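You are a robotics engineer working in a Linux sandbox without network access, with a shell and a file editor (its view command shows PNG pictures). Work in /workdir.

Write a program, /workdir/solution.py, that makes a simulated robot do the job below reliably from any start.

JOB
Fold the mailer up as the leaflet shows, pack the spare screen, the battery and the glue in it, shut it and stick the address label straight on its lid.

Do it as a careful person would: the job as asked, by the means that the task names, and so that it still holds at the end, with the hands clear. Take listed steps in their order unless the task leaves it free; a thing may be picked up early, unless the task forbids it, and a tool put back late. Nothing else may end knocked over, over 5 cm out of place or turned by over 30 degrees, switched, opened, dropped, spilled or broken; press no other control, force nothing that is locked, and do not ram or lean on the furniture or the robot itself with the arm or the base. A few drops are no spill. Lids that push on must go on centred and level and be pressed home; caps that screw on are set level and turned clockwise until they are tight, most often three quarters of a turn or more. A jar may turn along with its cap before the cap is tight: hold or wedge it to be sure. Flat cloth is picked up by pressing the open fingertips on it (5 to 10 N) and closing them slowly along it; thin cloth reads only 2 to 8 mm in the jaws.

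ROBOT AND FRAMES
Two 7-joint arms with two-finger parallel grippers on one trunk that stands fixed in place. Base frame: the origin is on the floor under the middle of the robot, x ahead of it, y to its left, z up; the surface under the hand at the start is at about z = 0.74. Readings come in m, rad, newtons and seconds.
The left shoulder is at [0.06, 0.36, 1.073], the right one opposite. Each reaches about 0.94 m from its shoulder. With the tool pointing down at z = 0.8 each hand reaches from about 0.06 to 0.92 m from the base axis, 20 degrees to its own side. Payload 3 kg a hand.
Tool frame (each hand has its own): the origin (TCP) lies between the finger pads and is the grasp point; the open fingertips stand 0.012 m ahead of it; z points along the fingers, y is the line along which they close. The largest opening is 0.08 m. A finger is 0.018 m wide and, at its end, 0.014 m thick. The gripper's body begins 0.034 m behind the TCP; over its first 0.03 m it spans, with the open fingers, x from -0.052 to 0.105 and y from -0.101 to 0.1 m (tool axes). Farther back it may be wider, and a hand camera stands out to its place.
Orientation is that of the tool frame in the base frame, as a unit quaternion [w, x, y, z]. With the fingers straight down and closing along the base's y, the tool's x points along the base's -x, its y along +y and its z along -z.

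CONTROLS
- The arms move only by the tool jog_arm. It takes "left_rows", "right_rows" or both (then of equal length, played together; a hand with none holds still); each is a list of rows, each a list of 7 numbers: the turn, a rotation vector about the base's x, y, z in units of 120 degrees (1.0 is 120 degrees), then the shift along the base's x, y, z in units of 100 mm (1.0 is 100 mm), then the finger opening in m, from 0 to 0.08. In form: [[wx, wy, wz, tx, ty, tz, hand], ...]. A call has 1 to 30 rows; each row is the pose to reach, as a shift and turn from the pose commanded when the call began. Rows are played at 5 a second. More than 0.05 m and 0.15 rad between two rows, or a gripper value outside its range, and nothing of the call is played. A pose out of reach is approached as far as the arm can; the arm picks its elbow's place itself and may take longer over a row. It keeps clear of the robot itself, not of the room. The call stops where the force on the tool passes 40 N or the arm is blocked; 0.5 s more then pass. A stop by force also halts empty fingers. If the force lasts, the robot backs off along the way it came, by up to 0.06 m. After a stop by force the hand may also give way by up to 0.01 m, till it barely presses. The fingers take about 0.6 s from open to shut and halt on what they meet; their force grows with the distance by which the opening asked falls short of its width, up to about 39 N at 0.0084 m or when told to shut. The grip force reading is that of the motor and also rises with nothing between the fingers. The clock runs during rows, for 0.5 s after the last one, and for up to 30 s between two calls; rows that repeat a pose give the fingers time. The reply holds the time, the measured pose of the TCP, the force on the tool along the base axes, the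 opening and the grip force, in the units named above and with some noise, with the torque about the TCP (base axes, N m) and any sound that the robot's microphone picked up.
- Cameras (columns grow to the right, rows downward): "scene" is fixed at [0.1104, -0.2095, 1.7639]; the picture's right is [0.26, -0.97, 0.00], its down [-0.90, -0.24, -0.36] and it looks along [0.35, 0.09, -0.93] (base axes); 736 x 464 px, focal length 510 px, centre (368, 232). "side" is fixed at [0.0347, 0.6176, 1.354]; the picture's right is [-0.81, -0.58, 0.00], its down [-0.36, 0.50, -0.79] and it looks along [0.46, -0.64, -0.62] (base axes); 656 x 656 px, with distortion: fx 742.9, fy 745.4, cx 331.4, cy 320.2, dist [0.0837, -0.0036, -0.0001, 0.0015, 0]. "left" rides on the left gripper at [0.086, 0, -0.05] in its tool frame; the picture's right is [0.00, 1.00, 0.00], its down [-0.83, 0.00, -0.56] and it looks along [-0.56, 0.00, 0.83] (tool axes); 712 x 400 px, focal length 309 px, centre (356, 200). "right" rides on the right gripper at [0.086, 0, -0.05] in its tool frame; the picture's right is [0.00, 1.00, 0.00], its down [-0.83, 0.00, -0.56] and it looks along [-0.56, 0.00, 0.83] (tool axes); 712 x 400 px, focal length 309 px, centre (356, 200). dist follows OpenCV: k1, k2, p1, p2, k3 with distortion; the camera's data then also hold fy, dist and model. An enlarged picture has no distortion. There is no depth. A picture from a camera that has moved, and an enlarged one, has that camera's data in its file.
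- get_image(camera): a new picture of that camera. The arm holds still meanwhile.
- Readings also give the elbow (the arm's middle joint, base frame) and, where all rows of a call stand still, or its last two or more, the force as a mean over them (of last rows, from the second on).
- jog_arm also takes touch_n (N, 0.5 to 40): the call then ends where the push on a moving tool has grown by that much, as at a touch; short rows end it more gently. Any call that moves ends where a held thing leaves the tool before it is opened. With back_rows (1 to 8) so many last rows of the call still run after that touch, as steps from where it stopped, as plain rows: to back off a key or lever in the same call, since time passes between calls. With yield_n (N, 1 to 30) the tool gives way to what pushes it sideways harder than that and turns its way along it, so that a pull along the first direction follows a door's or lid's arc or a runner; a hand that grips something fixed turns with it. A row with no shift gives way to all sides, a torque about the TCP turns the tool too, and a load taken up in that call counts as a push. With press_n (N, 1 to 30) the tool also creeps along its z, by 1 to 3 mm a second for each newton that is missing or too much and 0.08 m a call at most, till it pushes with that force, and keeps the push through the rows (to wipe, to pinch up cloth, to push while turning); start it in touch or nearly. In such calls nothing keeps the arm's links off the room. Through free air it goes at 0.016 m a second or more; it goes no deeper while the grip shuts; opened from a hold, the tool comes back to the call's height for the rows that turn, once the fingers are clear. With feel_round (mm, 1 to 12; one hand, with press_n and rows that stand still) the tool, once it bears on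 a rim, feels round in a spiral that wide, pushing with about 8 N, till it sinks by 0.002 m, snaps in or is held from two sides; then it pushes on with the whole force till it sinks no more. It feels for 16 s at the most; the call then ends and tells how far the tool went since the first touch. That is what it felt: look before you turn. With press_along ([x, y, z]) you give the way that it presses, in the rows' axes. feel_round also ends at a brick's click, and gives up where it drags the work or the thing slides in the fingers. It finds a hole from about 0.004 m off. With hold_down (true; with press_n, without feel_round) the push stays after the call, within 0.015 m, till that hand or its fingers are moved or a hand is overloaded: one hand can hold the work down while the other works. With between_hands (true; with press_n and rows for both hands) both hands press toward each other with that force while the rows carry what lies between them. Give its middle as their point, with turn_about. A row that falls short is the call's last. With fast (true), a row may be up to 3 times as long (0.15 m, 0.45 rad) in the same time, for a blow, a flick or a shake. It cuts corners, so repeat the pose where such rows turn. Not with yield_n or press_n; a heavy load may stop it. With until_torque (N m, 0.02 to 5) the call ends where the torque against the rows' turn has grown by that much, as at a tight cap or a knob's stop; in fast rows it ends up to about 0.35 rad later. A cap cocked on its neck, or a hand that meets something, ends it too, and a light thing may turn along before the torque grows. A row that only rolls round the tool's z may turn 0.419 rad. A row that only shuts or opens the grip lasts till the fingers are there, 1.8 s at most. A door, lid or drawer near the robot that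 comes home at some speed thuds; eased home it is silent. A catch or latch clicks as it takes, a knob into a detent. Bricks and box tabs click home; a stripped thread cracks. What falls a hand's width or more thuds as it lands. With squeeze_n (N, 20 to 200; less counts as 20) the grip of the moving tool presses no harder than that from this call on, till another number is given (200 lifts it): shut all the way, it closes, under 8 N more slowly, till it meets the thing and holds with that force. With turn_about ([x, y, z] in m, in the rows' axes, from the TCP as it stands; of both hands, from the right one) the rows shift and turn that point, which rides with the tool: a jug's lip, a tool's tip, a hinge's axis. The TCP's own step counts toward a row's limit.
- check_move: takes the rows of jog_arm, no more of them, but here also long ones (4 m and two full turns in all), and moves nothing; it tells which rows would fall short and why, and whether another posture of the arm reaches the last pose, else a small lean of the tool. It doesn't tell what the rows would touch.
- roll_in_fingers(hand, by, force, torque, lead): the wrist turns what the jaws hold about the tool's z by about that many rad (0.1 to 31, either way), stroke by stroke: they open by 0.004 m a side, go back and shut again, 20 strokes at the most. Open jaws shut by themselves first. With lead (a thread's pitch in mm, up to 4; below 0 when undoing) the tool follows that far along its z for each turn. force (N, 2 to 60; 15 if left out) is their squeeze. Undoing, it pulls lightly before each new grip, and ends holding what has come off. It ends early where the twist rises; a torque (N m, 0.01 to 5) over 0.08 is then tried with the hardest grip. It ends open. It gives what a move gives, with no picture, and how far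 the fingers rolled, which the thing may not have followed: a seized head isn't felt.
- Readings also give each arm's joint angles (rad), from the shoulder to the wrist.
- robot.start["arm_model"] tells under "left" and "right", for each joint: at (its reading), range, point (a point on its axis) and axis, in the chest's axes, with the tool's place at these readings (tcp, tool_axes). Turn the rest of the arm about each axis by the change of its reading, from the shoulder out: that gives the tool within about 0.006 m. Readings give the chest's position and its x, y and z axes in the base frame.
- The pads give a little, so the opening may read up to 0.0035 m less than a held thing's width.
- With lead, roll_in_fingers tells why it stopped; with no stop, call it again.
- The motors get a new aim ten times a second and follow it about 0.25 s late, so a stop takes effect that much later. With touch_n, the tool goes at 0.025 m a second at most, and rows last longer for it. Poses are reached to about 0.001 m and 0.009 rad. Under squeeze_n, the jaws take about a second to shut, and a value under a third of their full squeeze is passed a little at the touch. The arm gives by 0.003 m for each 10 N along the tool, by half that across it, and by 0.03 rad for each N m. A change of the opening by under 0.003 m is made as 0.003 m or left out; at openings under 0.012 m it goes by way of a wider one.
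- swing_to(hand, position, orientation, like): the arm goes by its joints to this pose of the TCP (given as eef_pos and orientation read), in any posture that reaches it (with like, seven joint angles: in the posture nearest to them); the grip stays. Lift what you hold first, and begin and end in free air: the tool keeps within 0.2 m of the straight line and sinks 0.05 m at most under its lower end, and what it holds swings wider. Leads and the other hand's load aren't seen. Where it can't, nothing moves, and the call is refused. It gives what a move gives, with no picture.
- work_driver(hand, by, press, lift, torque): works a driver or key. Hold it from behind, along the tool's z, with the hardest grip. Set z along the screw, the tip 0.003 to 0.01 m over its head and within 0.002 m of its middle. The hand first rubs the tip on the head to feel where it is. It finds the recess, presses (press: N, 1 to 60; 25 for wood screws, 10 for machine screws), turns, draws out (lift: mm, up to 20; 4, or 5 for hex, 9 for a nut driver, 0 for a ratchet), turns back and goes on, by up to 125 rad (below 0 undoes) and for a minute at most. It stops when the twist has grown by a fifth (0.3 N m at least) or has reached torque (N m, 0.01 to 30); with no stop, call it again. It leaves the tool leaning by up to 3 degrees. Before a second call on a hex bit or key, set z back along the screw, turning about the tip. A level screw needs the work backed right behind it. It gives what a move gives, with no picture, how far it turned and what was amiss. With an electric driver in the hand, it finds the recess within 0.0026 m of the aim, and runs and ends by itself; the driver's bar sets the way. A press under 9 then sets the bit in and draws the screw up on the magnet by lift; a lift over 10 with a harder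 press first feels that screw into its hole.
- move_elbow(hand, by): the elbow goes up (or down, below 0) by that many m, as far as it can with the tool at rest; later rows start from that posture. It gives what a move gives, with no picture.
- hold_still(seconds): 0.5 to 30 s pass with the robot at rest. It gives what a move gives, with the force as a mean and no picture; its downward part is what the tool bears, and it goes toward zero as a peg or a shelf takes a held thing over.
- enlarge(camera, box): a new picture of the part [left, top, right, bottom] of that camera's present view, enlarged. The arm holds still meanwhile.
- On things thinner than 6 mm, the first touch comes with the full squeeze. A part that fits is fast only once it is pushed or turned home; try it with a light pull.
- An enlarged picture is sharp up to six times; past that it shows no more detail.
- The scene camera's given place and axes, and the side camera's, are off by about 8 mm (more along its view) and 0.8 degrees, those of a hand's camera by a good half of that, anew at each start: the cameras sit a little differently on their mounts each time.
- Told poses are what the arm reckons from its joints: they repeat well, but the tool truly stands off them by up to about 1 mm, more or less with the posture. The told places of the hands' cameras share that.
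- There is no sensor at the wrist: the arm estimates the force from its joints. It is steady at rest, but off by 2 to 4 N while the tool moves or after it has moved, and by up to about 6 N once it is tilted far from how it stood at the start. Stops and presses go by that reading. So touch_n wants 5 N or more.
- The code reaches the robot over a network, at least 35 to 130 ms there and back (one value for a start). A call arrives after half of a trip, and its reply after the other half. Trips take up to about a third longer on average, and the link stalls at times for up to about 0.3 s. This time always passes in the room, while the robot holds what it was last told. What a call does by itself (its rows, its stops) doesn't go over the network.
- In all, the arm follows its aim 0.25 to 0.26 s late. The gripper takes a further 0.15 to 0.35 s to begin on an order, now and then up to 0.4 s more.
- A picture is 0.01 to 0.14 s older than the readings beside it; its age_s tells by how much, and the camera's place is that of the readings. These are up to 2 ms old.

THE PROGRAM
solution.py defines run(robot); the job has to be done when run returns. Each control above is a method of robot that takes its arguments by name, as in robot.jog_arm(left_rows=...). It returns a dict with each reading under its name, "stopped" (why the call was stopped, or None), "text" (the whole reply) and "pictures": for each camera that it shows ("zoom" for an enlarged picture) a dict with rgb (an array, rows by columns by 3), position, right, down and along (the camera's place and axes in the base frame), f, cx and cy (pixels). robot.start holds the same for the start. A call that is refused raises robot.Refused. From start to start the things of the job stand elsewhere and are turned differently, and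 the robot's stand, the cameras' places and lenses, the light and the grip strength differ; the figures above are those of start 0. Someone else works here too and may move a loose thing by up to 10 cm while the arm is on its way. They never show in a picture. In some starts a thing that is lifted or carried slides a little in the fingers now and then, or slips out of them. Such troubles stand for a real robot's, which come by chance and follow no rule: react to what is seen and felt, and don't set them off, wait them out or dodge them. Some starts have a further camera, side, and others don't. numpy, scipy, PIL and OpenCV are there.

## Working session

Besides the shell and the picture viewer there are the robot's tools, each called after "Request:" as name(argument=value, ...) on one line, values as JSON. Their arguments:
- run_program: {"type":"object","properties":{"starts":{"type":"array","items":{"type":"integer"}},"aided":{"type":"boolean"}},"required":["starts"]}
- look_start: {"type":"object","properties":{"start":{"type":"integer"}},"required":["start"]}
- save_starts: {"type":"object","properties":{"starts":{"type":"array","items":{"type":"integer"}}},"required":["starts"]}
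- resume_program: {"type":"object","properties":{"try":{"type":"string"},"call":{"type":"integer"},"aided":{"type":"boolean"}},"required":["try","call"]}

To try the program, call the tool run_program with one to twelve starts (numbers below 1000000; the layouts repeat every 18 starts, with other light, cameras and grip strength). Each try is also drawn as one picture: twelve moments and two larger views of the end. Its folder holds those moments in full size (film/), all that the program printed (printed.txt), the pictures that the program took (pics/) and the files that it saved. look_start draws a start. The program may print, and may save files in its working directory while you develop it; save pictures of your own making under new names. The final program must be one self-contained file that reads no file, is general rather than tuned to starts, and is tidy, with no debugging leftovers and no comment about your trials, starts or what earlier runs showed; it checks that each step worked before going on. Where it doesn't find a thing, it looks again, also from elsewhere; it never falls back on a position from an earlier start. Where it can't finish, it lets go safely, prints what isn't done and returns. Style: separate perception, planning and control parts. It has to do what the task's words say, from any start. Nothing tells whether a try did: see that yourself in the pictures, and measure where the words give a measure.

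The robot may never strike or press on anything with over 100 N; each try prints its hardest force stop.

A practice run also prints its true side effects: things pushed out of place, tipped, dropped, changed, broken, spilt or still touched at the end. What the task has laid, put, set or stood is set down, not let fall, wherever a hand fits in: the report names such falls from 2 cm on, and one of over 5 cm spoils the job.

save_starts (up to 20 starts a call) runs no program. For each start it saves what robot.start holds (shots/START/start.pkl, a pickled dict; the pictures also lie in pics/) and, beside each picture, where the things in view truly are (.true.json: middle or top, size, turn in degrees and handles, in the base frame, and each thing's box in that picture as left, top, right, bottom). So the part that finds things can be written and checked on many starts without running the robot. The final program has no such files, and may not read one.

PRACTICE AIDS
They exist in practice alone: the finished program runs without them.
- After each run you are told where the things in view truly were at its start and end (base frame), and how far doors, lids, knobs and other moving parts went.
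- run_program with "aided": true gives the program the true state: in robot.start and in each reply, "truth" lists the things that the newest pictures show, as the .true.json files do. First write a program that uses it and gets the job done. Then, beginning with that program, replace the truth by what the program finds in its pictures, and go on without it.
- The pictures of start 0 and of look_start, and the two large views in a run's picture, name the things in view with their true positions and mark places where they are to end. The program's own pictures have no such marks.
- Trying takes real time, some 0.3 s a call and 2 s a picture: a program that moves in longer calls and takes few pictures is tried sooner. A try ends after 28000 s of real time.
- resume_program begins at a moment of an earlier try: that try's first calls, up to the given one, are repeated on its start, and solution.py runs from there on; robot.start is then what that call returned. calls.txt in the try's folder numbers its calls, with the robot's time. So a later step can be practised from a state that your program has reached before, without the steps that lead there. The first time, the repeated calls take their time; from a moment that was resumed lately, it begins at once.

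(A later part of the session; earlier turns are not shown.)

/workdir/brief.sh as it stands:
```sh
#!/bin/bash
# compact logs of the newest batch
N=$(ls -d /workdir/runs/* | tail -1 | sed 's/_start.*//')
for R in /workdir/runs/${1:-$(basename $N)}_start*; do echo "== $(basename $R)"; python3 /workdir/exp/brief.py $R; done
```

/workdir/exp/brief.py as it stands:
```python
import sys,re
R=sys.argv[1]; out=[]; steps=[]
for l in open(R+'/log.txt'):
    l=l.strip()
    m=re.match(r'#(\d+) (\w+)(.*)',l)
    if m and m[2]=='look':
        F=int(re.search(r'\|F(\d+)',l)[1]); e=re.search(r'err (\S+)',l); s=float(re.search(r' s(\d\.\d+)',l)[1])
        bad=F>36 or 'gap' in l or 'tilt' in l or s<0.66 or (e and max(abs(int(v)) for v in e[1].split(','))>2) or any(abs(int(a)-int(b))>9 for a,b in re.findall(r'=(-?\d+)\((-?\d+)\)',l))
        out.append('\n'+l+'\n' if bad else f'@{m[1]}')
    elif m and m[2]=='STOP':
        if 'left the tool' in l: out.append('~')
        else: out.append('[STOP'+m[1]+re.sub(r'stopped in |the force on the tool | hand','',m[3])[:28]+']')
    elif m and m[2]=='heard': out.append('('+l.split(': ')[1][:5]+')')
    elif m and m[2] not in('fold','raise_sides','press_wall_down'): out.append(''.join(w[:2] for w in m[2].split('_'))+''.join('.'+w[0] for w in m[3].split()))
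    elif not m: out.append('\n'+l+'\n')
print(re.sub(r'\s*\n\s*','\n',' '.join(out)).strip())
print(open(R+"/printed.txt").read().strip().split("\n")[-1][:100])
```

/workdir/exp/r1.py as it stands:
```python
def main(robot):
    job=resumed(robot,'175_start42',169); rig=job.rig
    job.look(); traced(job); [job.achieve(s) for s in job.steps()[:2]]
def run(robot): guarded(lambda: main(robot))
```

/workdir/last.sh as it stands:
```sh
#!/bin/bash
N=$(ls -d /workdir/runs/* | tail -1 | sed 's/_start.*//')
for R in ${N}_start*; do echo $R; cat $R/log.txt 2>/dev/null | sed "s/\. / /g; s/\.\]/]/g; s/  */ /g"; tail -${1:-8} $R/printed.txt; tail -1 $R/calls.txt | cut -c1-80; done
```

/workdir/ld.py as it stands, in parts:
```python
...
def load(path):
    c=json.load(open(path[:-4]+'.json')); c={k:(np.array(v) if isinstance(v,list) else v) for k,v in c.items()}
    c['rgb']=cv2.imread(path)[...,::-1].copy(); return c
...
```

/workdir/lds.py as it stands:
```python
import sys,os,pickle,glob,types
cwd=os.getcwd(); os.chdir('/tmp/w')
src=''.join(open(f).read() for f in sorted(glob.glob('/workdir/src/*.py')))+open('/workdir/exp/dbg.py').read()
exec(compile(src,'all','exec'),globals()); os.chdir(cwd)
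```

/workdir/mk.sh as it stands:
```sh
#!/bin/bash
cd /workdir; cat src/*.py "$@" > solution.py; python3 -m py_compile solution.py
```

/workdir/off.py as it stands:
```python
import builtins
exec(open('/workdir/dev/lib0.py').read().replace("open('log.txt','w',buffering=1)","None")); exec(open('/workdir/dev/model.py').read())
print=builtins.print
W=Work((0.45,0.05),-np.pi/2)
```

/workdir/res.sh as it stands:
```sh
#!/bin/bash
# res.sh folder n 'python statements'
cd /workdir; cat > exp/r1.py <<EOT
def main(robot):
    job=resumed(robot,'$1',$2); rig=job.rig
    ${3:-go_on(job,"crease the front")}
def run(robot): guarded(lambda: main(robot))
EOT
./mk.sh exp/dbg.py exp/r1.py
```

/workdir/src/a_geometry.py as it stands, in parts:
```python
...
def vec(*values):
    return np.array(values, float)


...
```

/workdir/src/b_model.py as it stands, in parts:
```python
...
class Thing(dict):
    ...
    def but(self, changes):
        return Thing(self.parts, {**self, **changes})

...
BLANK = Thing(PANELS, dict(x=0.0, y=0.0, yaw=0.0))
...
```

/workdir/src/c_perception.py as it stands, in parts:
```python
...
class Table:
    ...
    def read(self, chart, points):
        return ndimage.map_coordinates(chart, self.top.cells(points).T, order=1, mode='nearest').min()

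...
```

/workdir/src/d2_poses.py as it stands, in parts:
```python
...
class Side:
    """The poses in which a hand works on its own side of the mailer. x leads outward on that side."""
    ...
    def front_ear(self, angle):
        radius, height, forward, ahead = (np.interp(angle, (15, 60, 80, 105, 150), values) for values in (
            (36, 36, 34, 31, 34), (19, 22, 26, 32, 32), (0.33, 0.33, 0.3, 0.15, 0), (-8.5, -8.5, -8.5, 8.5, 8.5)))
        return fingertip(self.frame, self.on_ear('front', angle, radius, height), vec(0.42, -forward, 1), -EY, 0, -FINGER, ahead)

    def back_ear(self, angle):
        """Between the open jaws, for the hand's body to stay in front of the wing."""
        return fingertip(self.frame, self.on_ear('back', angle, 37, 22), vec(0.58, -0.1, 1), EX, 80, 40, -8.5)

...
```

Request:
run_program(starts=[54,55,56,58,59,61], aided=true)

```text
start 54: the program ran to its end; ended at 1371 s after 653 calls; force stops 0; side effects: none; picture: runs/179_start54/film.png
truly, at the start (base frame, m): mailer middle [0.383, -0.259, 0.741], turned -79.0 degrees; spare screen middle [0.617, 0.084, 0.748], turned 152.0 degrees; mailer inside top [0.387, -0.258, 0.743], turned -79.0 degrees; battery middle [0.368, 0.312, 0.748], turned -76.0 degrees; glue middle [0.512, 0.228, 0.749], turned -170.0 degrees; address label middle [0.559, -0.475, 0.815], turned -72.0 degrees; mailer right back ear middle [0.482, -0.348, 0.741], turned to 0.0 degrees (shut 90.0, open 0.0); mailer right outer wall middle [0.406, -0.378, 0.741], turned to -0.0 degrees (shut 90.0, open 0.0); mailer right lid wing middle [0.56, -0.327, 0.741], turned to 0.0 degrees (shut 90.0, open 0.0); label feeder middle [0.598, -0.463, 0.777], turned -72.0 degrees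; mailer right wall top middle [0.413, -0.413, 0.741], turned to -0.0 degrees (shut 90.0, open 0.0); mailer back wall middle [0.463, -0.243, 0.741], turned to -0.0 degrees (shut 90.0, open 0.0); mailer right inner wall middle [0.419, -0.447, 0.741], turned to -0.0 degrees (shut 90.0, open 0.0); mailer lid middle [0.542, -0.228, 0.741], turned to -0.0 degrees (shut 90.0, open 0.0); mailer right front ear middle [0.325, -0.378, 0.741], turned to -0.0 degrees (shut 90.0, open 0.0); mailer tuck flap middle [0.616, -0.214, 0.741], turned to -0.0 degrees (shut 90.0, open 0.0)
truly, at the end (base frame, m): mailer middle [0.484, 0.022, 0.741], turned -89.0 degrees; spare screen middle [0.484, 0.022, 0.751], turned 90.0 degrees; mailer inside top [0.488, 0.022, 0.743], turned -89.0 degrees; battery middle [0.486, 0.021, 0.767], turned -89.0 degrees; glue middle [0.486, 0.021, 0.784], turned 91.0 degrees; address label middle [0.485, 0.025, 0.806], turned -89.0 degrees; mailer left wall top middle [0.483, 0.107, 0.807], turned to 89.5 degrees (shut 90.0, open 0.0); mailer right wall top middle [0.485, -0.064, 0.807], turned to 89.9 degrees (shut 90.0, open 0.0); mailer left lid wing middle [0.485, 0.099, 0.781], turned to 89.1 degrees (shut 90.0, open 0.0); mailer left outer wall middle [0.483, 0.11, 0.774], turned to 89.6 degrees (shut 90.0, open 0.0); mailer left front ear middle [0.455, 0.106, 0.773], turned to 89.4 degrees (shut 90.0, open 0.0); mailer left inner wall middle [0.483, 0.103, 0.775], turned to 89.9 degrees (shut 90.0, open 0.0); mailer left back ear middle [0.51, 0.107, 0.772], turned to 89.4 degrees (shut 90.0, open 0.0); mailer right outer wall middle [0.485, -0.067, 0.774], turned to 89.6 degrees (shut 90.0, open 0.0); mailer right lid wing middle [0.487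, -0.056, 0.781], turned to 89.1 degrees (shut 90.0, open 0.0); mailer right front ear middle [0.457, -0.064, 0.773], turned to 89.4 degrees (shut 90.0, open 0.0)
truly, parts that move: mailer right back ear turns from 90 (shut) to 0 (open) degrees: 0 at the start, -39.7 to 150.8 on the way, 89.4 at the end; mailer right outer wall turns from 90 (shut) to 0 (open) degrees: -0 at the start, -0.1 to 90.5 on the way, 89.6 at the end; mailer right lid wing turns from 90 (shut) to 0 (open) degrees: 0 at the start, 0 to 151.5 on the way, 89.1 at the end; mailer right wall top turns from 90 (shut) to 0 (open) degrees: -0 at the start, -1 to 92 on the way, 89.9 at the end; mailer back wall turns from 90 (shut) to 0 (open) degrees: -0 at the start, -0 to 151 on the way, 91.2 at the end; mailer right inner wall turns from 90 (shut) to 0 (open) degrees: -0 at the start, -0 to 140.6 on the way, 89.5 at the end; mailer lid turns from 90 (shut) to 0 (open) degrees: -0 at the start, -104.3 to 91.5 on the way, 91.5 at the end; mailer right front ear turns from 90 (shut) to 0 (open) degrees: -0 at the start, -45.5 to 152.8 on the way, 89.4 at the end
Drawing back, as a move was cut short: stopped in row 17 (left hand): the held thing left the tool
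The mailer is folded, packed, shut and labelled.

start 55: the program ran to its end; ended at 1347 s after 661 calls; force stops 0; side effects: none; picture: runs/179_start55/film.png
truly, at the start (base frame, m): mailer middle [0.484, -0.069, 0.741], turned -106.0 degrees; spare screen middle [0.687, 0.115, 0.748], turned 41.0 degrees; mailer inside top [0.488, -0.07, 0.743], turned -106.0 degrees; battery middle [0.476, 0.242, 0.748], turned 47.0 degrees; glue middle [0.771, 0.228, 0.749], turned 178.0 degrees; address label middle [0.508, -0.504, 0.815], turned -70.0 degrees; mailer right back ear middle [0.531, -0.194, 0.741], turned to 0.0 degrees (shut 90.0, open 0.0); mailer right outer wall middle [0.45, -0.185, 0.741], turned to -0.0 degrees (shut 90.0, open 0.0); mailer right wall top middle [0.44, -0.219, 0.741], turned to -0.0 degrees (shut 90.0, open 0.0); mailer back wall middle [0.562, -0.092, 0.741], turned to -0.0 degrees (shut 90.0, open 0.0); mailer right inner wall middle [0.43, -0.253, 0.741], turned to -0.0 degrees (shut 90.0, open 0.0); mailer right lid wing middle [0.61, -0.211, 0.741], turned to 0.0 degrees (shut 90.0, open 0.0); mailer right front ear middle [0.377, -0.148, 0.741], turned to -0.0 degrees (shut 90.0, open 0.0); mailer lid middle [0.639, -0.115, 0.741], turned to -0.0 degrees (shut 90.0, open 0.0); mailer front wall middle [0.406, -0.046, 0.741], turned to 0.0 degrees (shut 90.0, open 0.0); mailer left back ear middle [0.591, 0.01, 0.741], turned to 0.0 degrees (shut 90.0, open 0.0)
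truly, at the end (base frame, m): mailer middle [0.485, 0.029, 0.741], turned -90.0 degrees; spare screen middle [0.486, 0.032, 0.751], turned 91.0 degrees; mailer inside top [0.489, 0.029, 0.743], turned -90.0 degrees; battery middle [0.488, 0.03, 0.767], turned 90.0 degrees; glue middle [0.488, 0.028, 0.784], turned 91.0 degrees; address label middle [0.486, 0.03, 0.806], turned -90.0 degrees; mailer left wall top middle [0.484, 0.115, 0.807], turned to 89.5 degrees (shut 90.0, open 0.0); mailer left lid wing middle [0.486, 0.107, 0.781], turned to 89.1 degrees (shut 90.0, open 0.0); mailer left outer wall middle [0.484, 0.118, 0.774], turned to 89.6 degrees (shut 90.0, open 0.0); mailer left front ear middle [0.456, 0.114, 0.773], turned to 89.4 degrees (shut 90.0, open 0.0); mailer left inner wall middle [0.484, 0.111, 0.775], turned to 89.8 degrees (shut 90.0, open 0.0); mailer right wall top middle [0.485, -0.056, 0.807], turned to 90.3 degrees (shut 90.0, open 0.0); mailer left back ear middle [0.511, 0.115, 0.772], turned to 89.4 degrees (shut 90.0, open 0.0); mailer lid middle [0.485, 0.029, 0.804], turned to 91.5 degrees (shut 90.0, open 0.0); mailer right outer wall middle [0.485, -0.059, 0.774], turned to 89.6 degrees (shut 90.0, open 0.0); mailer right front ear middle [0.457, -0.056, 0.773], turned to 89.4 degrees (shut 90.0, open 0.0)
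truly, parts that move: mailer right back ear turns from 90 (shut) to 0 (open) degrees: 0 at the start, -37.1 to 152.7 on the way, 89.4 at the end; mailer right outer wall turns from 90 (shut) to 0 (open) degrees: -0 at the start, -0.1 to 90.5 on the way, 89.6 at the end; mailer right wall top turns from 90 (shut) to 0 (open) degrees: -0 at the start, -0.9 to 92.7 on the way, 90.3 at the end; mailer back wall turns from 90 (shut) to 0 (open) degrees: -0 at the start, -0.1 to 150.4 on the way, 91.2 at the end; mailer right inner wall turns from 90 (shut) to 0 (open) degrees: -0 at the start, -0 to 140.2 on the way, 89 at the end; mailer right lid wing turns from 90 (shut) to 0 (open) degrees: 0 at the start, -0.1 to 150.8 on the way, 89.1 at the end; mailer right front ear turns from 90 (shut) to 0 (open) degrees: -0 at the start, -42.9 to 156.2 on the way, 89.4 at the end; mailer lid turns from 90 (shut) to 0 (open) degrees: -0 at the start, -103.6 to 91.5 on the way, 91.5 at the end
The mailer is folded, packed, shut and labelled.

start 56: the program ran to its end; ended at 1480 s after 700 calls; force stops 2, the hardest at 40 N; side effects: none; picture: runs/179_start56/film.png
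truly, at the start (base frame, m): mailer middle [0.545, -0.087, 0.741], turned -106.0 degrees; spare screen middle [0.489, 0.267, 0.748], turned -91.0 degrees; mailer inside top [0.549, -0.088, 0.743], turned -106.0 degrees; battery middle [0.759, 0.154, 0.748], turned 168.0 degrees; glue middle [0.662, 0.392, 0.749], turned 37.0 degrees; address label middle [0.553, -0.402, 0.815], turned -57.0 degrees; label feeder middle [0.587, -0.379, 0.777], turned -57.0 degrees; mailer right lid wing middle [0.672, -0.228, 0.741], turned to 0.0 degrees (shut 90.0, open 0.0); mailer right back ear middle [0.593, -0.211, 0.741], turned to 0.0 degrees (shut 90.0, open 0.0); mailer right wall top middle [0.502, -0.238, 0.741], turned to -0.0 degrees (shut 90.0, open 0.0); mailer right outer wall middle [0.512, -0.204, 0.741], turned to -0.0 degrees (shut 90.0, open 0.0); mailer right inner wall middle [0.493, -0.272, 0.741], turned to -0.0 degrees (shut 90.0, open 0.0); mailer lid middle [0.7, -0.131, 0.741], turned to -0.0 degrees (shut 90.0, open 0.0); mailer back wall middle [0.624, -0.109, 0.741], turned to -0.0 degrees (shut 90.0, open 0.0); mailer tuck flap middle [0.774, -0.152, 0.741], turned to -0.0 degrees (shut 90.0, open 0.0); mailer right front ear middle [0.439, -0.168, 0.741], turned to -0.0 degrees (shut 90.0, open 0.0)
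truly, at the end (base frame, m): mailer middle [0.524, 0.06, 0.741], turned -94.0 degrees; spare screen middle [0.524, 0.063, 0.751], turned -93.0 degrees; mailer inside top [0.528, 0.06, 0.743], turned -94.0 degrees; battery middle [0.526, 0.06, 0.767], turned 87.0 degrees; glue middle [0.526, 0.059, 0.784], turned 86.0 degrees; address label middle [0.523, 0.06, 0.806], turned -94.0 degrees; mailer left wall top middle [0.529, 0.145, 0.807], turned to 87.9 degrees (shut 90.0, open 0.0); mailer left front ear middle [0.501, 0.147, 0.773], turned to 89.4 degrees (shut 90.0, open 0.0); mailer left lid wing middle [0.531, 0.137, 0.781], turned to 89.1 degrees (shut 90.0, open 0.0); mailer left outer wall middle [0.529, 0.148, 0.774], turned to 89.6 degrees (shut 90.0, open 0.0); mailer left inner wall middle [0.529, 0.141, 0.775], turned to 91.4 degrees (shut 90.0, open 0.0); mailer left back ear middle [0.556, 0.143, 0.772], turned to 89.4 degrees (shut 90.0, open 0.0); label feeder middle [0.587, -0.379, 0.777], turned -57.0 degrees; mailer lid middle [0.524, 0.06, 0.804], turned to 91.5 degrees (shut 90.0, open 0.0); mailer front wall middle [0.474, 0.063, 0.774], turned to 89.2 degrees (shut 90.0, open 0.0); mailer tuck flap middle [0.477, 0.063, 0.773], turned to 88.1 degrees (shut 90.0, open 0.0)
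truly, parts that move: mailer right lid wing turns from 90 (shut) to 0 (open) degrees: 0 at the start, 0 to 154.1 on the way, 89.1 at the end; mailer right back ear turns from 90 (shut) to 0 (open) degrees: 0 at the start, -33 to 135.8 on the way, 89.4 at the end; mailer right wall top turns from 90 (shut) to 0 (open) degrees: -0 at the start, -1.1 to 92.4 on the way, 89.9 at the end; mailer right outer wall turns from 90 (shut) to 0 (open) degrees: -0 at the start, -0.1 to 90.5 on the way, 89.6 at the end; mailer right inner wall turns from 90 (shut) to 0 (open) degrees: -0 at the start, -0 to 139.5 on the way, 89.4 at the end; mailer lid turns from 90 (shut) to 0 (open) degrees: -0 at the start, -105.9 to 91.5 on the way, 91.5 at the end; mailer back wall turns from 90 (shut) to 0 (open) degrees: -0 at the start, -0 to 149.4 on the way, 91.2 at the end; mailer tuck flap turns from 90 (shut) to 0 (open) degrees: -0 at the start, -0.1 to 108.8 on the way, 88.1 at the end
The mailer is folded, packed, shut and labelled.

start 58: the program ran to its end; ended at 1350 s after 658 calls; force stops 0; side effects: none; picture: runs/179_start58/film.png
truly, at the start (base frame, m): mailer middle [0.56, -0.055, 0.741], turned -9.0 degrees; spare screen middle [0.46, 0.245, 0.748], turned 136.0 degrees; mailer inside top [0.56, -0.051, 0.743], turned -9.0 degrees; battery middle [0.589, 0.327, 0.748], turned 67.0 degrees; glue middle [0.672, 0.209, 0.749], turned -19.0 degrees; address label middle [0.508, -0.436, 0.815], turned -61.0 degrees; mailer front wall middle [0.547, -0.135, 0.741], turned to 0.0 degrees (shut 90.0, open 0.0); mailer right front ear middle [0.653, -0.15, 0.741], turned to -0.0 degrees (shut 90.0, open 0.0); mailer right outer wall middle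 [0.679, -0.073, 0.741], turned to -0.0 degrees (shut 90.0, open 0.0); mailer right wall top middle [0.715, -0.079, 0.741], turned to -0.0 degrees (shut 90.0, open 0.0); mailer left front ear middle [0.443, -0.118, 0.741], turned to -0.0 degrees (shut 90.0, open 0.0); mailer right inner wall middle [0.749, -0.084, 0.741], turned to -0.0 degrees (shut 90.0, open 0.0); mailer right back ear middle [0.677, 0.008, 0.741], turned to 0.0 degrees (shut 90.0, open 0.0); mailer back wall middle [0.572, 0.026, 0.741], turned to -0.0 degrees (shut 90.0, open 0.0); mailer left outer wall middle [0.44, -0.037, 0.741], turned to -0.0 degrees (shut 90.0, open 0.0); mailer tuck flap middle [0.596, 0.18, 0.741], turned to -0.0 degrees (shut 90.0, open 0.0)
truly, at the end (base frame, m): mailer middle [0.481, 0.011, 0.741], turned -92.0 degrees; spare screen middle [0.482, 0.016, 0.751], turned 89.0 degrees; mailer inside top [0.485, 0.011, 0.743], turned -92.0 degrees; battery middle [0.484, 0.013, 0.767], turned 88.0 degrees; glue middle [0.484, 0.009, 0.784], turned -92.0 degrees; address label middle [0.48, 0.013, 0.806], turned -92.0 degrees; mailer left wall top middle [0.484, 0.097, 0.807], turned to 90.1 degrees (shut 90.0, open 0.0); mailer right wall top middle [0.479, -0.074, 0.807], turned to 90.2 degrees (shut 90.0, open 0.0); label feeder middle [0.544, -0.416, 0.777], turned -61.0 degrees; mailer left outer wall middle [0.484, 0.1, 0.774], turned to 89.6 degrees (shut 90.0, open 0.0); mailer left lid wing middle [0.486, 0.089, 0.781], turned to 89.3 degrees (shut 90.0, open 0.0); mailer left front ear middle [0.456, 0.097, 0.773], turned to 89.4 degrees (shut 90.0, open 0.0); mailer left inner wall middle [0.484, 0.093, 0.775], turned to 89.3 degrees (shut 90.0, open 0.0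); mailer left back ear middle [0.511, 0.096, 0.772], turned to 89.4 degrees (shut 90.0, open 0.0); mailer right outer wall middle [0.479, -0.077, 0.774], turned to 89.6 degrees (shut 90.0, open 0.0); mailer right lid wing middle [0.481, -0.065, 0.781], turned to 91.2 degrees (shut 90.0, open 0.0)
truly, parts that move: mailer front wall turns from 90 (shut) to 0 (open) degrees: 0 at the start, -0.1 to 149.1 on the way, 89.2 at the end; mailer right front ear turns from 90 (shut) to 0 (open) degrees: -0 at the start, -39.8 to 156.3 on the way, 89.4 at the end; mailer right outer wall turns from 90 (shut) to 0 (open) degrees: -0 at the start, -0.1 to 90.4 on the way, 89.6 at the end; mailer right wall top turns from 90 (shut) to 0 (open) degrees: -0 at the start, -1.2 to 92.4 on the way, 90.2 at the end; mailer left front ear turns from 90 (shut) to 0 (open) degrees: -0 at the start, -54.3 to 153.8 on the way, 89.4 at the end; mailer right inner wall turns from 90 (shut) to 0 (open) degrees: -0 at the start, -0 to 139.9 on the way, 89.2 at the end; mailer right back ear turns from 90 (shut) to 0 (open) degrees: 0 at the start, -40.6 to 137.4 on the way, 89.4 at the end; mailer back wall turns from 90 (shut) to 0 (open) degrees: -0 at the start, -0.1 to 151.2 on the way, 91.2 at the end
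Drawing back, as a move was cut short: stopped in row 7 (left hand): the held thing left the tool
The mailer is folded, packed, shut and labelled.

start 59: the program ran to its end; ended at 1279 s after 617 calls; force stops 0; side effects: none; picture: runs/179_start59/film.png
truly, at the start (base frame, m): mailer middle [0.67, -0.112, 0.741], turned 68.0 degrees; spare screen middle [0.399, 0.184, 0.748], turned -177.0 degrees; mailer inside top [0.666, -0.111, 0.743], turned 68.0 degrees; battery middle [0.572, 0.224, 0.748], turned 61.0 degrees; glue middle [0.724, 0.252, 0.749], turned 98.0 degrees; address label middle [0.579, -0.385, 0.815], turned -112.0 degrees; mailer left wall top middle [0.611, -0.257, 0.741], turned to -0.0 degrees (shut 90.0, open 0.0); mailer left inner wall middle [0.598, -0.29, 0.741], turned to -0.0 degrees (shut 90.0, open 0.0); mailer left outer wall middle [0.625, -0.224, 0.741], turned to -0.0 degrees (shut 90.0, open 0.0); mailer left back ear middle [0.556, -0.181, 0.741], turned to 0.0 degrees (shut 90.0, open 0.0); label feeder middle [0.616, -0.4, 0.777], turned -112.0 degrees; mailer left front ear middle [0.704, -0.241, 0.741], turned to -0.0 degrees (shut 90.0, open 0.0); mailer left lid wing middle [0.483, -0.145, 0.741], turned to 0.0 degrees (shut 90.0, open 0.0); mailer back wall middle [0.594, -0.081, 0.741], turned to -0.0 degrees (shut 90.0, open 0.0); mailer lid middle [0.52, -0.051, 0.741], turned to -0.0 degrees (shut 90.0, open 0.0); mailer front wall middle [0.745, -0.142, 0.741], turned to 0.0 degrees (shut 90.0, open 0.0)
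truly, at the end (base frame, m): mailer middle [0.492, 0.02, 0.741], turned -90.0 degrees; spare screen middle [0.492, 0.023, 0.751], turned 89.0 degrees; mailer inside top [0.496, 0.02, 0.743], turned -90.0 degrees; battery middle [0.494, 0.022, 0.767], turned 90.0 degrees; glue middle [0.493, 0.019, 0.784], turned 89.0 degrees; address label middle [0.491, 0.022, 0.806], turned -91.0 degrees; mailer left wall top middle [0.492, 0.106, 0.807], turned to 89.6 degrees (shut 90.0, open 0.0); mailer right wall top middle [0.491, -0.065, 0.807], turned to 90.2 degrees (shut 90.0, open 0.0); mailer left lid wing middle [0.494, 0.098, 0.781], turned to 89.1 degrees (shut 90.0, open 0.0); mailer left outer wall middle [0.492, 0.109, 0.774], turned to 89.6 degrees (shut 90.0, open 0.0); mailer left front ear middle [0.464, 0.106, 0.773], turned to 89.4 degrees (shut 90.0, open 0.0); mailer left inner wall middle [0.492, 0.102, 0.775], turned to 89.8 degrees (shut 90.0, open 0.0); mailer left back ear middle [0.519, 0.105, 0.772], turned to 89.4 degrees (shut 90.0, open 0.0); mailer right outer wall middle [0.491, -0.068, 0.774], turned to 89.6 degrees (shut 90.0, open 0.0); mailer right front ear middle [0.463, -0.064, 0.773], turned to 89.4 degrees (shut 90.0, open 0.0); mailer right lid wing middle [0.493, -0.057, 0.781], turned to 89.1 degrees (shut 90.0, open 0.0)
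truly, parts that move: mailer left wall top turns from 90 (shut) to 0 (open) degrees: -0 at the start, -0.5 to 92.9 on the way, 89.6 at the end; mailer left inner wall turns from 90 (shut) to 0 (open) degrees: -0 at the start, -0 to 139.6 on the way, 89.8 at the end; mailer left outer wall turns from 90 (shut) to 0 (open) degrees: -0 at the start, -0.1 to 90.5 on the way, 89.6 at the end; mailer left back ear turns from 90 (shut) to 0 (open) degrees: 0 at the start, -37.7 to 151.2 on the way, 89.4 at the end; mailer left front ear turns from 90 (shut) to 0 (open) degrees: -0 at the start, -55.1 to 150.6 on the way, 89.4 at the end; mailer left lid wing turns from 90 (shut) to 0 (open) degrees: 0 at the start, 0 to 151.2 on the way, 89.1 at the end; mailer back wall turns from 90 (shut) to 0 (open) degrees: -0 at the start, -0 to 150.5 on the way, 91.2 at the end; mailer lid turns from 90 (shut) to 0 (open) degrees: -0 at the start, -104.4 to 91.5 on the way, 91.5 at the end
The mailer is folded, packed, shut and labelled.

start 61: the program ran to its end; ended at 1393 s after 651 calls; force stops 0; side effects: none; picture: runs/179_start61/film.png
truly, at the start (base frame, m): mailer middle [0.464, -0.197, 0.741], turned -74.0 degrees; spare screen middle [0.684, 0.207, 0.748], turned 54.0 degrees; mailer inside top [0.467, -0.196, 0.743], turned -74.0 degrees; battery middle [0.449, 0.296, 0.748], turned -163.0 degrees; glue middle [0.647, 0.076, 0.749], turned -172.0 degrees; address label middle [0.628, -0.396, 0.815], turned -88.0 degrees; label feeder middle [0.668, -0.394, 0.777], turned -88.0 degrees; mailer right back ear middle [0.57, -0.277, 0.741], turned to 0.0 degrees (shut 90.0, open 0.0); mailer right lid wing middle [0.646, -0.249, 0.741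], turned to 0.0 degrees (shut 90.0, open 0.0); mailer right outer wall middle [0.497, -0.313, 0.741], turned to -0.0 degrees (shut 90.0, open 0.0); mailer right wall top middle [0.508, -0.348, 0.741], turned to -0.0 degrees (shut 90.0, open 0.0); mailer back wall middle [0.542, -0.174, 0.741], turned to -0.0 degrees (shut 90.0, open 0.0); mailer lid middle [0.619, -0.152, 0.741], turned to -0.0 degrees (shut 90.0, open 0.0); mailer right inner wall middle [0.517, -0.381, 0.741], turned to -0.0 degrees (shut 90.0, open 0.0); mailer tuck flap middle [0.692, -0.131, 0.741], turned to -0.0 degrees (shut 90.0, open 0.0); mailer right front ear middle [0.417, -0.322, 0.741], turned to -0.0 degrees (shut 90.0, open 0.0)
truly, at the end (base frame, m): mailer middle [0.494, 0.015, 0.741], turned -92.0 degrees; mailer inside top [0.498, 0.015, 0.743], turned -92.0 degrees; battery middle [0.496, 0.014, 0.767], turned -91.0 degrees; glue middle [0.496, 0.013, 0.784], turned 88.0 degrees; address label middle [0.493, 0.015, 0.806], turned -93.0 degrees; mailer left wall top middle [0.496, 0.1, 0.807], turned to 90.0 degrees (shut 90.0, open 0.0); mailer right wall top middle [0.491, -0.07, 0.807], turned to 89.8 degrees (shut 90.0, open 0.0); mailer left front ear middle [0.468, 0.101, 0.773], turned to 89.4 degrees (shut 90.0, open 0.0); mailer left outer wall middle [0.496, 0.104, 0.774], turned to 89.6 degrees (shut 90.0, open 0.0); mailer left lid wing middle [0.498, 0.093, 0.781], turned to 89.1 degrees (shut 90.0, open 0.0); mailer left inner wall middle [0.496, 0.097, 0.775], turned to 89.4 degrees (shut 90.0, open 0.0); mailer left back ear middle [0.523, 0.1, 0.772], turned to 89.4 degrees (shut 90.0, open 0.0); mailer right outer wall middle [0.491, -0.073, 0.774], turned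 to 89.6 degrees (shut 90.0, open 0.0); mailer right front ear middle [0.463, -0.069, 0.773], turned to 89.4 degrees (shut 90.0, open 0.0); mailer right lid wing middle [0.494, -0.061, 0.781], turned to 90.8 degrees (shut 90.0, open 0.0); mailer right inner wall middle [0.491, -0.066, 0.775], turned to 89.5 degrees (shut 90.0, open 0.0)
truly, parts that move: mailer right back ear turns from 90 (shut) to 0 (open) degrees: 0 at the start, -40.1 to 141.6 on the way, 89.4 at the end; mailer right lid wing turns from 90 (shut) to 0 (open) degrees: 0 at the start, 0 to 152.4 on the way, 90.8 at the end; mailer right outer wall turns from 90 (shut) to 0 (open) degrees: -0 at the start, -0.1 to 90.4 on the way, 89.6 at the end; mailer right wall top turns from 90 (shut) to 0 (open) degrees: -0 at the start, -1 to 92.4 on the way, 89.8 at the end; mailer back wall turns from 90 (shut) to 0 (open) degrees: -0 at the start, -0 to 151.1 on the way, 91.2 at the end; mailer lid turns from 90 (shut) to 0 (open) degrees: -0 at the start, -104.5 to 91.5 on the way, 91.5 at the end; mailer right inner wall turns from 90 (shut) to 0 (open) degrees: -0 at the start, -0 to 140.4 on the way, 89.5 at the end; mailer tuck flap turns from 90 (shut) to 0 (open) degrees: -0 at the start, -0.1 to 115.7 on the way, 88.1 at the end
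The mailer is folded, packed, shut and labelled.
```

```bash
cd /workdir && sed -i "s/ or ' in ' in l//" exp/brief.py; ./brief.sh | tr '\n' ' ' | sed 's/== /\n== /g; s/#\([0-9]*\) look/\n#\1 look/g'
```

```text
== 179_start54 survey [ 1. -1. -0.] [ 2. -0.  0.] [ 1. -1.  0.] [ 3. -0.  1.] [ 3. -2. -0.] places (490, -30, 46) (470, 20, 46) seas.b sedo.b seas.g sedo.g seas.s.s sedo.s.s located #70 spare screen moved 9 err [ 8. -1. -0.] @80 cabyco @127 crfr @143 crtu @159 foba @179 fofr @198 cabytu @214 fobaea.l @234 fofrea.l @250 fobaea.r @270 fofrea.r @286 stfr @300 stba @316 crli @336 losi prliho.r ~ ~ (click) rim 88/92 prliho.l (click) rim 81/98 @393 fotu @413 fowi.l @430 fowi.r @447 pa.s.s located #452 spare screen moved 1 err [ 8. -1. -0.] @478 pa.b @509 pa.g ~ wi @537 pa.g located #542 glue moved 268 err [ 0. -0.  0.] @568 shli @591 stla pela laid [-3.  2.] 0.9 @634 laid [-3.  1.] 0.1 prla @653 The mailer is folded, packed, shut and labelled. 
== 179_start55 survey [ 1.  1. -0.] [ 2.  3. -0.] [0. 3. 0.] [1. 2. 0.] [ 2.  1. -1.] places (590, 60, 23) (470, 20, 76) seas.b sedo.b seas.g sedo.g located #49 glue moved 11 err [-0. 10.  0.] seas.s.s sedo.s.s located #70 glue moved 1 err [ 0. 11.  1.] located #70 spare screen moved 12 err [7. 4. 0.] @80 cabyco @114 cabyco @138 cabyco @155 crfr @171 crtu @187 foba @207 fofr @226 cabytu @242 fobaea.l @262 fofrea.l @278 fobaea.r @298 fofrea.r @314 stfr @328 stba @344 crli @364 losi prliho.r ~ (click) rim 88/91 prliho.l ~ ~ (click) rim 89/90 @428 fotu @448 fowi.l @466 fowi.r @483 pa.s.s located #488 glue moved 1 err [-0.  9.  0.] @514 pa.b located #519 glue moved 1 err [0. 9. 1.] @545 pa.g located #550 glue moved 1 err [ 1. 10.  1.] @576 shli @599 stla pela laid [-1.  4.] -0.4 @642 laid [0. 2.] -0.2 prla @661 The mailer is folded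, packed, shut and labelled. 
== 179_start56 survey [ 0. -1. -0.] [ 2.  0. -1.] [ 3. -2. -0.] [5. 2. 0.] [-1. -2.  0.] places (640, -30, 28) (500, 60, 25) seas.g sedo.g seas.s.s sedo.s.s located #49 spare screen moved 7 err [ 7. -1. -0.] seas.b sedo.b located #70 spare screen moved 0 err [ 7. -1. -0.] @82 cabyco @107 cabyco @124 cabyco @152 cabyco @168 crfr @184 crtu @200 foba @220 fofr @239 cabytu @256 fobaea.l @276 fofrea.l @292 fobaea.r [STOP295 row 14 (left): passed its l] @314 fobaea.r [STOP317 row 14 (left): passed its l] 
#336 look 507,66,-91 s0.95 err 0,-2,0 B=74 Lbe=95(90) Rfe=-19(-18) Rbe=92(81) |F19 fofrea.r 
#352 look 509,66,-91 s0.95 err 1,-2,-1 F=77(77) Lbe=95(90) Rfe=97(91) Rbe=91(81) |F19 stfr 
#366 look 510,67,-90 s0.95 err 0,-1,-0 F=92(89) Lbe=95(90) Rfe=97(91) Rbe=91(81) |F22 stba 
#382 look 511,66,-90 s0.93 err 1,-2,-0 B=89(89) LID=5(5) Lbe=96(90) Rfe=97(91) Rbe=91(81) |F22 crli 
#402 look 511,63,-90 s0.93 err 1,-1,-0 Low=-1(0) Liw=30(30) Lbe=96(90) Row=0(0) Riw=27(28) Rfe=97(91) Rbe=91(80) |F16 losi prliho.r ~ (click) rim 88/92 prliho.l (click) rim 89/90 @458 fotu @478 fowi.l @495 fowi.r @513 pa.s.s located #518 spare screen moved 0 err [ 7. -1. -0.] @546 pa.b @579 pa.g @610 shli @633 stla pela laid [-2.  4.] 0.6 laid [-1.  0.] -0.2 
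#681 look 522,60,-94 s0.71 err 0,-1,0 LID=86(92) Lbe=96(89) Rfe=98(90) |F10 gap(20, 'blade/hand#656') laid [0. 0.] -0.6 prla @700 The mailer is folded, packed, shut and labelled. 
== 179_start58 survey [ 0. -3. -0.] [ 3.  0. -1.] [ 4. -1. -0.] [ 3. -1. -0.] [-2. -4. -0.] places (540, -30, 50) (460, 20, 20) seas.b sedo.b seas.s.s sedo.s.s ~ wi located #46 spare screen moved 72 err [ 4.  1. -0.] seas.s.s sedo.s.s seas.g sedo.g @98 cabyco @117 crfr 
#133 look 541,-25,1 s0.97 err 0,-3,-0 F=0(0) |F16 crfr @149 crfr @165 crtu @181 foba @201 fofr 
#220 look 547,-24,1 s0.93 err 1,-2,-0 F=89(89) Lfe=-4(-14) Rfe=-0(-14) |F25 lim(0.01, 'lq7#202') cabytu 
#236 look 467,20,-90 s0.95 err 1,-2,-0 Lfe=-6(-14) Rfe=-0(-14) |F3 fobaea.l 
#256 look 466,19,-90 s0.95 err 1,-2,-1 B=76 Lfe=-28(-30) Lbe=95(90) Rfe=-0(-14) |F19 fofrea.l 
#272 look 467,19,-90 s0.95 err 1,-2,-0 F=77(77) Lfe=91(91) Rfe=-0(-14) |F20 fobaea.r @292 fofrea.r @308 stfr @322 stba @338 crli @358 losi prliho.r (click) rim 88/91 prliho.l ~ (click) rim 89/91 @420 fotu @440 fowi.l @457 fowi.r @475 pa.s.s @506 pa.b @537 pa.g @568 shli @591 stla pela laid [-2.  4.] 1.0 laid [-0.  0.] -0.1 @639 laid [-1. -1.] -0.3 prla @658 The mailer is folded, packed, shut and labelled. 
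== 179_start59 survey [ 1. -1. -0.] [0. 0. 0.] [ 1.  1. -1.] [ 2.  1. -1.] [-0. -2. -0.] places (540, -30, 55) (470, 20, 55) seas.b sedo.b seas.s.s sedo.s.s @59 cabyco @76 cabyco @114 crfr @130 crtu @146 foba @166 fofr 
#185 look 541,-34,0 s0.93 err 1,-1,0 F=89(90) Lfe=-4(-18) Rfe=-4(-18) |F22 lim(0.01, 'lq7#167') cabytu 
#201 look 478,21,-90 s0.94 err 1,-0,0 Lfe=-5(-18) Rfe=-5(-18) |F2 fobaea.l 
#221 look 478,20,-90 s0.94 err 1,-1,0 B=79 Lfe=-29(-30) Lbe=94(89) Rfe=-6(-18) |F18 fofrea.l 
#237 look 479,20,-90 s0.94 err 1,-1,-0 F=79(80) Lfe=88(89) Rfe=-8(-18) |F20 fobaea.r @257 fofrea.r @273 stfr @287 stba @303 crli @323 losi prliho.r (click) rim 88/91 prliho.l (click) rim 89/90 @384 fotu @404 fowi.l @422 fowi.r @439 pa.s.s @470 pa.b @501 pa.g @532 shli @555 stla pela laid [-1.  1.] 0.2 
#598 look 492,21,-91 s0.71 err 1,0,-1  |F15 gap(20, 'blade/hand#578') laid [-2.  1.] -0.6 prla @617 The mailer is folded, packed, shut and labelled. 
== 179_start61 survey [-1. -1. -0.] [ 3. -1. -0.] [ 2. -0.  0.] [ 3. -2. -1.] [-1. -3. -0.] places (540, -30, 32) (470, 20, 76) seas.b located #13 battery moved 14 err [16. -3. -3.] located #22 battery moved 62 err [ 2. -0. -0.] sedo.b seas.s.s sedo.s.s seas.g sedo.g @95 cabyco @136 crfr @152 crtu @168 foba @188 fofr @207 cabytu @223 fobaea.l @243 fofrea.l @259 fobaea.r 
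#279 look 482,20,-91 s0.95 err 1,-1,-1 B=75(74) Rfe=-25(-25) Rbe=94(84) |F20 fofrea.r @295 stfr @309 stba @325 crli @345 losi prliho.r ~ (click) rim 88/92 prliho.l (click) rim 84/95 @413 fotu @433 fowi.l 
#450 look 493,15,-91 s0.92 err 3,-1,-0 LID=-66(-64) Ltop=90(84) Liw=90(95) Lbe=95(89) Lwing=90(88) Rfe=98(89) |F16 in 0.00,0.00,0.00 fowi.r @468 pa.s.s @499 pa.b @530 pa.g @561 shli @584 stla pela laid [-5.  3.] -0.3 laid [0. 0.] 0.0 @632 laid [-1. -1.] -1.4 prla @651 The mailer is folded, packed, shut and labelled. 
```

```bash
cd /workdir && sed -n '/#292 look/,/#336 look/p' runs/179_start56/log.txt | cut -c1-200; ./res.sh 179_start56 292 'job.look(); stepwise(job); job.fold_back_ear("right")'
```

```text
#292 look 505,59,-91 s0.94 err 1,-1,-1 F=78(78) Lfe=88(90) Lbe=96(90) |F21
#292 fold_back_ear right
  #295 STOP stopped in row 14 (left hand): the force on the tool passed its limit at 40 N (the readings are from after the stop); the commande
#314 look 506,64,-91 s0.94 err 1,-2,0 B=76 Lbe=96(90) Rfe=-19(-18) Rbe=-16(-16) |F19
#314 fold_back_ear right
  #317 STOP stopped in row 14 (left hand): the force on the tool passed its limit at 40 N (the readings are from after the stop); the commande
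#336 look 507,66,-91 s0.95 err 0,-2,0 B=74 Lbe=95(90) Rfe=-19(-18) Rbe=92(81) |F19
```

Request:
resume_program(try="179_start56", call=292, aided=true)

```text
start 56: the program ran to its end; ended at 667 s after 52 calls; force stops 0; side effects: order mailer left inner is still touched; picture: runs/180_start56/film.png
truly, at the start (base frame, m): mailer middle [0.545, -0.087, 0.741], turned -106.0 degrees; spare screen middle [0.489, 0.267, 0.748], turned -91.0 degrees; mailer inside top [0.549, -0.088, 0.743], turned -106.0 degrees; battery middle [0.759, 0.154, 0.748], turned 168.0 degrees; glue middle [0.662, 0.392, 0.749], turned 37.0 degrees; address label middle [0.553, -0.402, 0.815], turned -57.0 degrees; label feeder middle [0.587, -0.379, 0.777], turned -57.0 degrees; mailer right lid wing middle [0.672, -0.228, 0.741], turned to 0.0 degrees (shut 90.0, open 0.0); mailer right back ear middle [0.593, -0.211, 0.741], turned to 0.0 degrees (shut 90.0, open 0.0); mailer right wall top middle [0.502, -0.238, 0.741], turned to -0.0 degrees (shut 90.0, open 0.0); mailer right outer wall middle [0.512, -0.204, 0.741], turned to -0.0 degrees (shut 90.0, open 0.0); mailer right inner wall middle [0.493, -0.272, 0.741], turned to -0.0 degrees (shut 90.0, open 0.0); mailer lid middle [0.7, -0.131, 0.741], turned to -0.0 degrees (shut 90.0, open 0.0); mailer back wall middle [0.624, -0.109, 0.741], turned to -0.0 degrees (shut 90.0, open 0.0); mailer tuck flap middle [0.774, -0.152, 0.741], turned to -0.0 degrees (shut 90.0, open 0.0); mailer right front ear middle [0.439, -0.168, 0.741], turned to -0.0 degrees (shut 90.0, open 0.0)
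truly, at the end (base frame, m): mailer middle [0.505, 0.061, 0.742], turned -90.0 degrees; spare screen middle [0.54, 0.559, 0.748], turned 0.0 degrees; mailer inside top [0.509, 0.061, 0.743], turned -90.0 degrees; battery middle [0.739, 0.56, 0.748], turned -180.0 degrees; glue middle [0.66, 0.439, 0.749], turned -180.0 degrees; address label middle [0.553, -0.402, 0.815], turned -57.0 degrees; mailer left inner wall middle [0.507, 0.253, 0.741], turned to 0.4 degrees (shut 90.0, open 0.0); mailer left wall top middle [0.506, 0.218, 0.741], turned to -0.4 degrees (shut 90.0, open 0.0); mailer left outer wall middle [0.506, 0.182, 0.742], turned to -0.0 degrees (shut 90.0, open 0.0); mailer left back ear middle [0.542, 0.146, 0.777], turned to 90.1 degrees (shut 90.0, open 0.0); mailer left front ear middle [0.471, 0.146, 0.776], turned to 89.5 degrees (shut 90.0, open 0.0); mailer right inner wall middle [0.504, -0.131, 0.742], turned to 0.2 degrees (shut 90.0, open 0.0); mailer right lid wing middle [0.58, -0.04, 0.85], turned to 0.0 degrees (shut 90.0, open 0.0); mailer right wall top middle [0.504, -0.096, 0.742], turned to 0.9 degrees (shut 90.0, open 0.0); mailer left lid wing middle [0.581, 0.161, 0.85], turned to 0.1 degrees (shut 90.0, open 0.0); mailer right outer wall middle [0.505, -0.06, 0.742], turned to 0.1 degrees (shut 90.0, open 0.0)
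truly, parts that move: mailer right lid wing turns from 90 (shut) to 0 (open) degrees: 0 at the start, 0 to 0 on the way, 0 at the end; mailer right back ear turns from 90 (shut) to 0 (open) degrees: 0 at the start, -33 to 141.4 on the way, 84.3 at the end; mailer right wall top turns from 90 (shut) to 0 (open) degrees: -0 at the start, -0.3 to 1 on the way, 0.9 at the end; mailer right outer wall turns from 90 (shut) to 0 (open) degrees: -0 at the start, -0 to 2.9 on the way, 0.1 at the end; mailer right inner wall turns from 90 (shut) to 0 (open) degrees: -0 at the start, -0 to 0.4 on the way, 0.2 at the end; mailer lid turns from 90 (shut) to 0 (open) degrees: -0 at the start, -0 to 13.4 on the way, 5.1 at the end; mailer back wall turns from 90 (shut) to 0 (open) degrees: -0 at the start, -0 to 149.4 on the way, 74.5 at the end; mailer tuck flap turns from 90 (shut) to 0 (open) degrees: -0 at the start, -0.1 to 32.1 on the way, 9.7 at the end
```

```bash
cd /workdir && ./last.sh 1 | sed 's/ F~[-0-9]*//; s/ B~[-0-9]*//; s/L[fb]e=[-0-9]* //g' | cut -c1-170 | head -32
```

```text
/workdir/runs/180_start56
#303 look 505,58,-91 s0.94 err 1,-2,-1 Lbe=96(90) |F2
#303 fold_back_ear right
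#304 l[186 -0 112] box[-1 -1 2]y1t0 T=10 LID=5 B=76 F=78 
#305 l[186 -0 10] box[-1 -1 2]y1t0 T=10 LID=5 B=76 F=78 
#306 l[186 -0 -2] le[0 0 7]F[-1 -5 17]o59.8g0 box[-1 -1 1]y1t0 T=10 LID=5 B=76 F=78 
#307 r[195 32 140] le[0 0 7]F[ 0 -5 18]o59.8g0 box[-1 -1 2]y1t0 Rbe=-16 
#308 r[180 32 55] le[0 0 7]F[ 0 -6 18]o59.8g0 box[-1 -1 2]y1t0 Rbe=-16 
#309 r[155 35 13] le[0 0 7]F[ 1 -5 18]o59.8g0 box[-1 -1 2]y1t0 Rfe=-13 Rbe=-16 
#310 r[125 32 10] le[-0 1 7]F[-1 -3 17]o59.8g0 re[1 0 1]F[7 1 5]o79.6g0 box[-2 -1 2]y1t0 Rfe=-13 Rbe=-16 
#311 r[125 32 10] le[-0 1 7]F[-1 -4 17]o59.8g0 re[1 0 2]F[6 0 5]o79.6g0 box[-2 -1 2]y1t0 Rfe=-13 Rbe=-16 
#312 r[127 27 12] le[-0 1 7]F[-2 -4 18]o59.8g0 box[-2 -2 2]y-0t0 Rfe=-13 Rbe=-12 
#313 r[129 22 13] le[0 1 7]F[-2 -4 18]o59.8g0 box[-2 -2 2]y-0t0 Rfe=-13 Rbe=-8 
#314 r[129 17 14] le[0 1 7]F[-2 -3 17]o59.8g0 box[-2 -2 2]y-0t0 Rfe=-13 Rbe=-5 
#315 r[129 12 15] le[0 1 7]F[-2 -3 17]o59.8g0 box[-2 -2 2]y-0t0 Rfe=-13 
#316 r[129 7 17] le[0 1 7]F[-1 -3 17]o59.8g0 box[-2 -2 2]y-0t0 Rfe=-13 Rbe=6 
#317 r[127 2 18] le[0 1 7]F[-2 -3 17]o59.8g0 box[-2 -2 2]y-0t0 Rfe=-13 Rbe=13 
#318 r[125 -2 19] le[0 1 7]F[-2 -3 17]o59.8g0 box[-2 -2 3]y-0t1 Rfe=-13 Rbe=19 
#319 r[122 -7 20] le[0 1 7]F[-1 -3 17]o59.8g0 box[-2 -2 3]y-0t1 Rfe=-14 Rbe=26 
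#320 r[118 -11 21] le[0 1 7]F[-2 -3 17]o59.8g0 box[-2 -2 4]y-0t1 Rfe=-21 Rbe=32 
#321 r[114 -14 22] le[0 1 7]F[-1 -3 17]o59.8g0 box[-2 -2 4]y-0t2 Low=2 Rfe=-29 Rbe=40 
#322 r[110 -17 23] le[0 1 7]F[-2 -3 17]o59.8g0 re[ 2 -0 0]F[ 7 1 -1]o79.9g0 box[-2 -2 5]y-0t2 Low=2 Rfe=-38 Rbe=48 
#324 r[117 -12 21] le[0 1 7]F[-2 -3 17]o59.8g0 box[-2 -2 3]y-0t1 Rfe=-24 Rbe=36 
#325 r[124 -4 20] le[0 1 7]F[-2 -3 18]o59.8g0 box[-2 -2 2]y-0t0 Rfe=-20 Rbe=26 
#326 r[128 4 17] le[0 1 7]F[-2 -3 18]o59.8g0 box[-2 -2 2]y-0t0 Rfe=-20 Rbe=26 
#327 r[168 4 37] le[0 1 7]F[-2 -3 17]o59.8g0 box[-2 -2 2]y-0t0 Rfe=-20 Rbe=26 
#328 r[187 45 40] le[0 1 7]F[-0 -2 17]o59.8g0 box[-2 -2 2]y-0t0 Rbe=26 
#329 r[152 45 25] le[0 1 7]F[-0 -2 17]o59.8g0 box[-2 -2 2]y-0t0 Rbe=26 
#330 r[137 33 25] le[0 1 7]F[-2 -3 17]o59.8g0 box[-2 -2 2]y-0t0 Rfe=-20 Rbe=26 
#331 r[124 22 26] le[-0 1 6]F[-1 -2 16]o59.8g0 box[-2 -1 1]y-0t0 Rfe=-20 Rbe=50 
#332 r[112 16 28] le[-0 2 6]F[-0 -2 16]o59.8g0 re[ 1 -0 0]F[ 4 -4 1]o0.0g28 box[-3 0 1]y1t0 Rfe=-20 Rbe=68 
#333 r[98 14 30] le[-0 2 7]F[-1 -1 16]o59.8g0 box[-3 1 2]y1t0 Rfe=-20 Rbe=88 
```

```bash
cd /workdir && cat > /tmp/t.py <<'E'
exec(open('/workdir/exp/off.py').read())
np.set_printoptions(precision=1,suppress=True)
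st=pickle.load(open('runs/179_start56/state292.pkl','rb'))['mailer']; print({k:round(v) for k,v in st.items() if abs(v)>1})
def low(p): return min((p.tip+p.axes@vec(x,s*(p.opening/2+y),0))[2] for x in(-9,9) for y in (0,13.3) for s in(1,-1))
for B in (74,78,84,88):
    s=Side(BLANK.but({'back':B,'front':78}),'right')
    print(B,np.array([low(s.back_ear(a)) for a in (-50,-40,-30,-20,-10,0,20,40,64)]),np.array([low(s.front_ear(a)) for a in (-60,-50,-40,-20,0,40,100,150)]))
E
python3 /tmp/t.py
```

```text
{'front': 78, 'back': 76, 'lid': 6, 'tuck': 8, 'left front ear': 88, 'left back ear': 96, 'right front ear': -15, 'right back ear': -16, 'x': 505, 'y': 59, 'yaw': -91}
74 [-3.4 -2.2 -0.8  0.8  2.5  4.2  7.8 10.9 13.6] [-1.6 -0.8  0.   2.2  4.8 11.3 27.3 26.3]
78 [-1.1 -0.2  0.9  2.1  3.4  4.7  7.4  9.7 11.8] [-1.6 -0.8  0.   2.2  4.8 11.3 27.3 26.3]
84 [2.3 2.8 3.3 3.9 4.6 5.2 6.6 7.8 8.8] [-1.6 -0.8  0.   2.2  4.8 11.3 27.3 26.3]
88 [4.5 4.6 4.8 5.  5.2 5.4 5.9 6.3 6.6] [-1.6 -0.8  0.   2.2  4.8 11.3 27.3 26.3]
```

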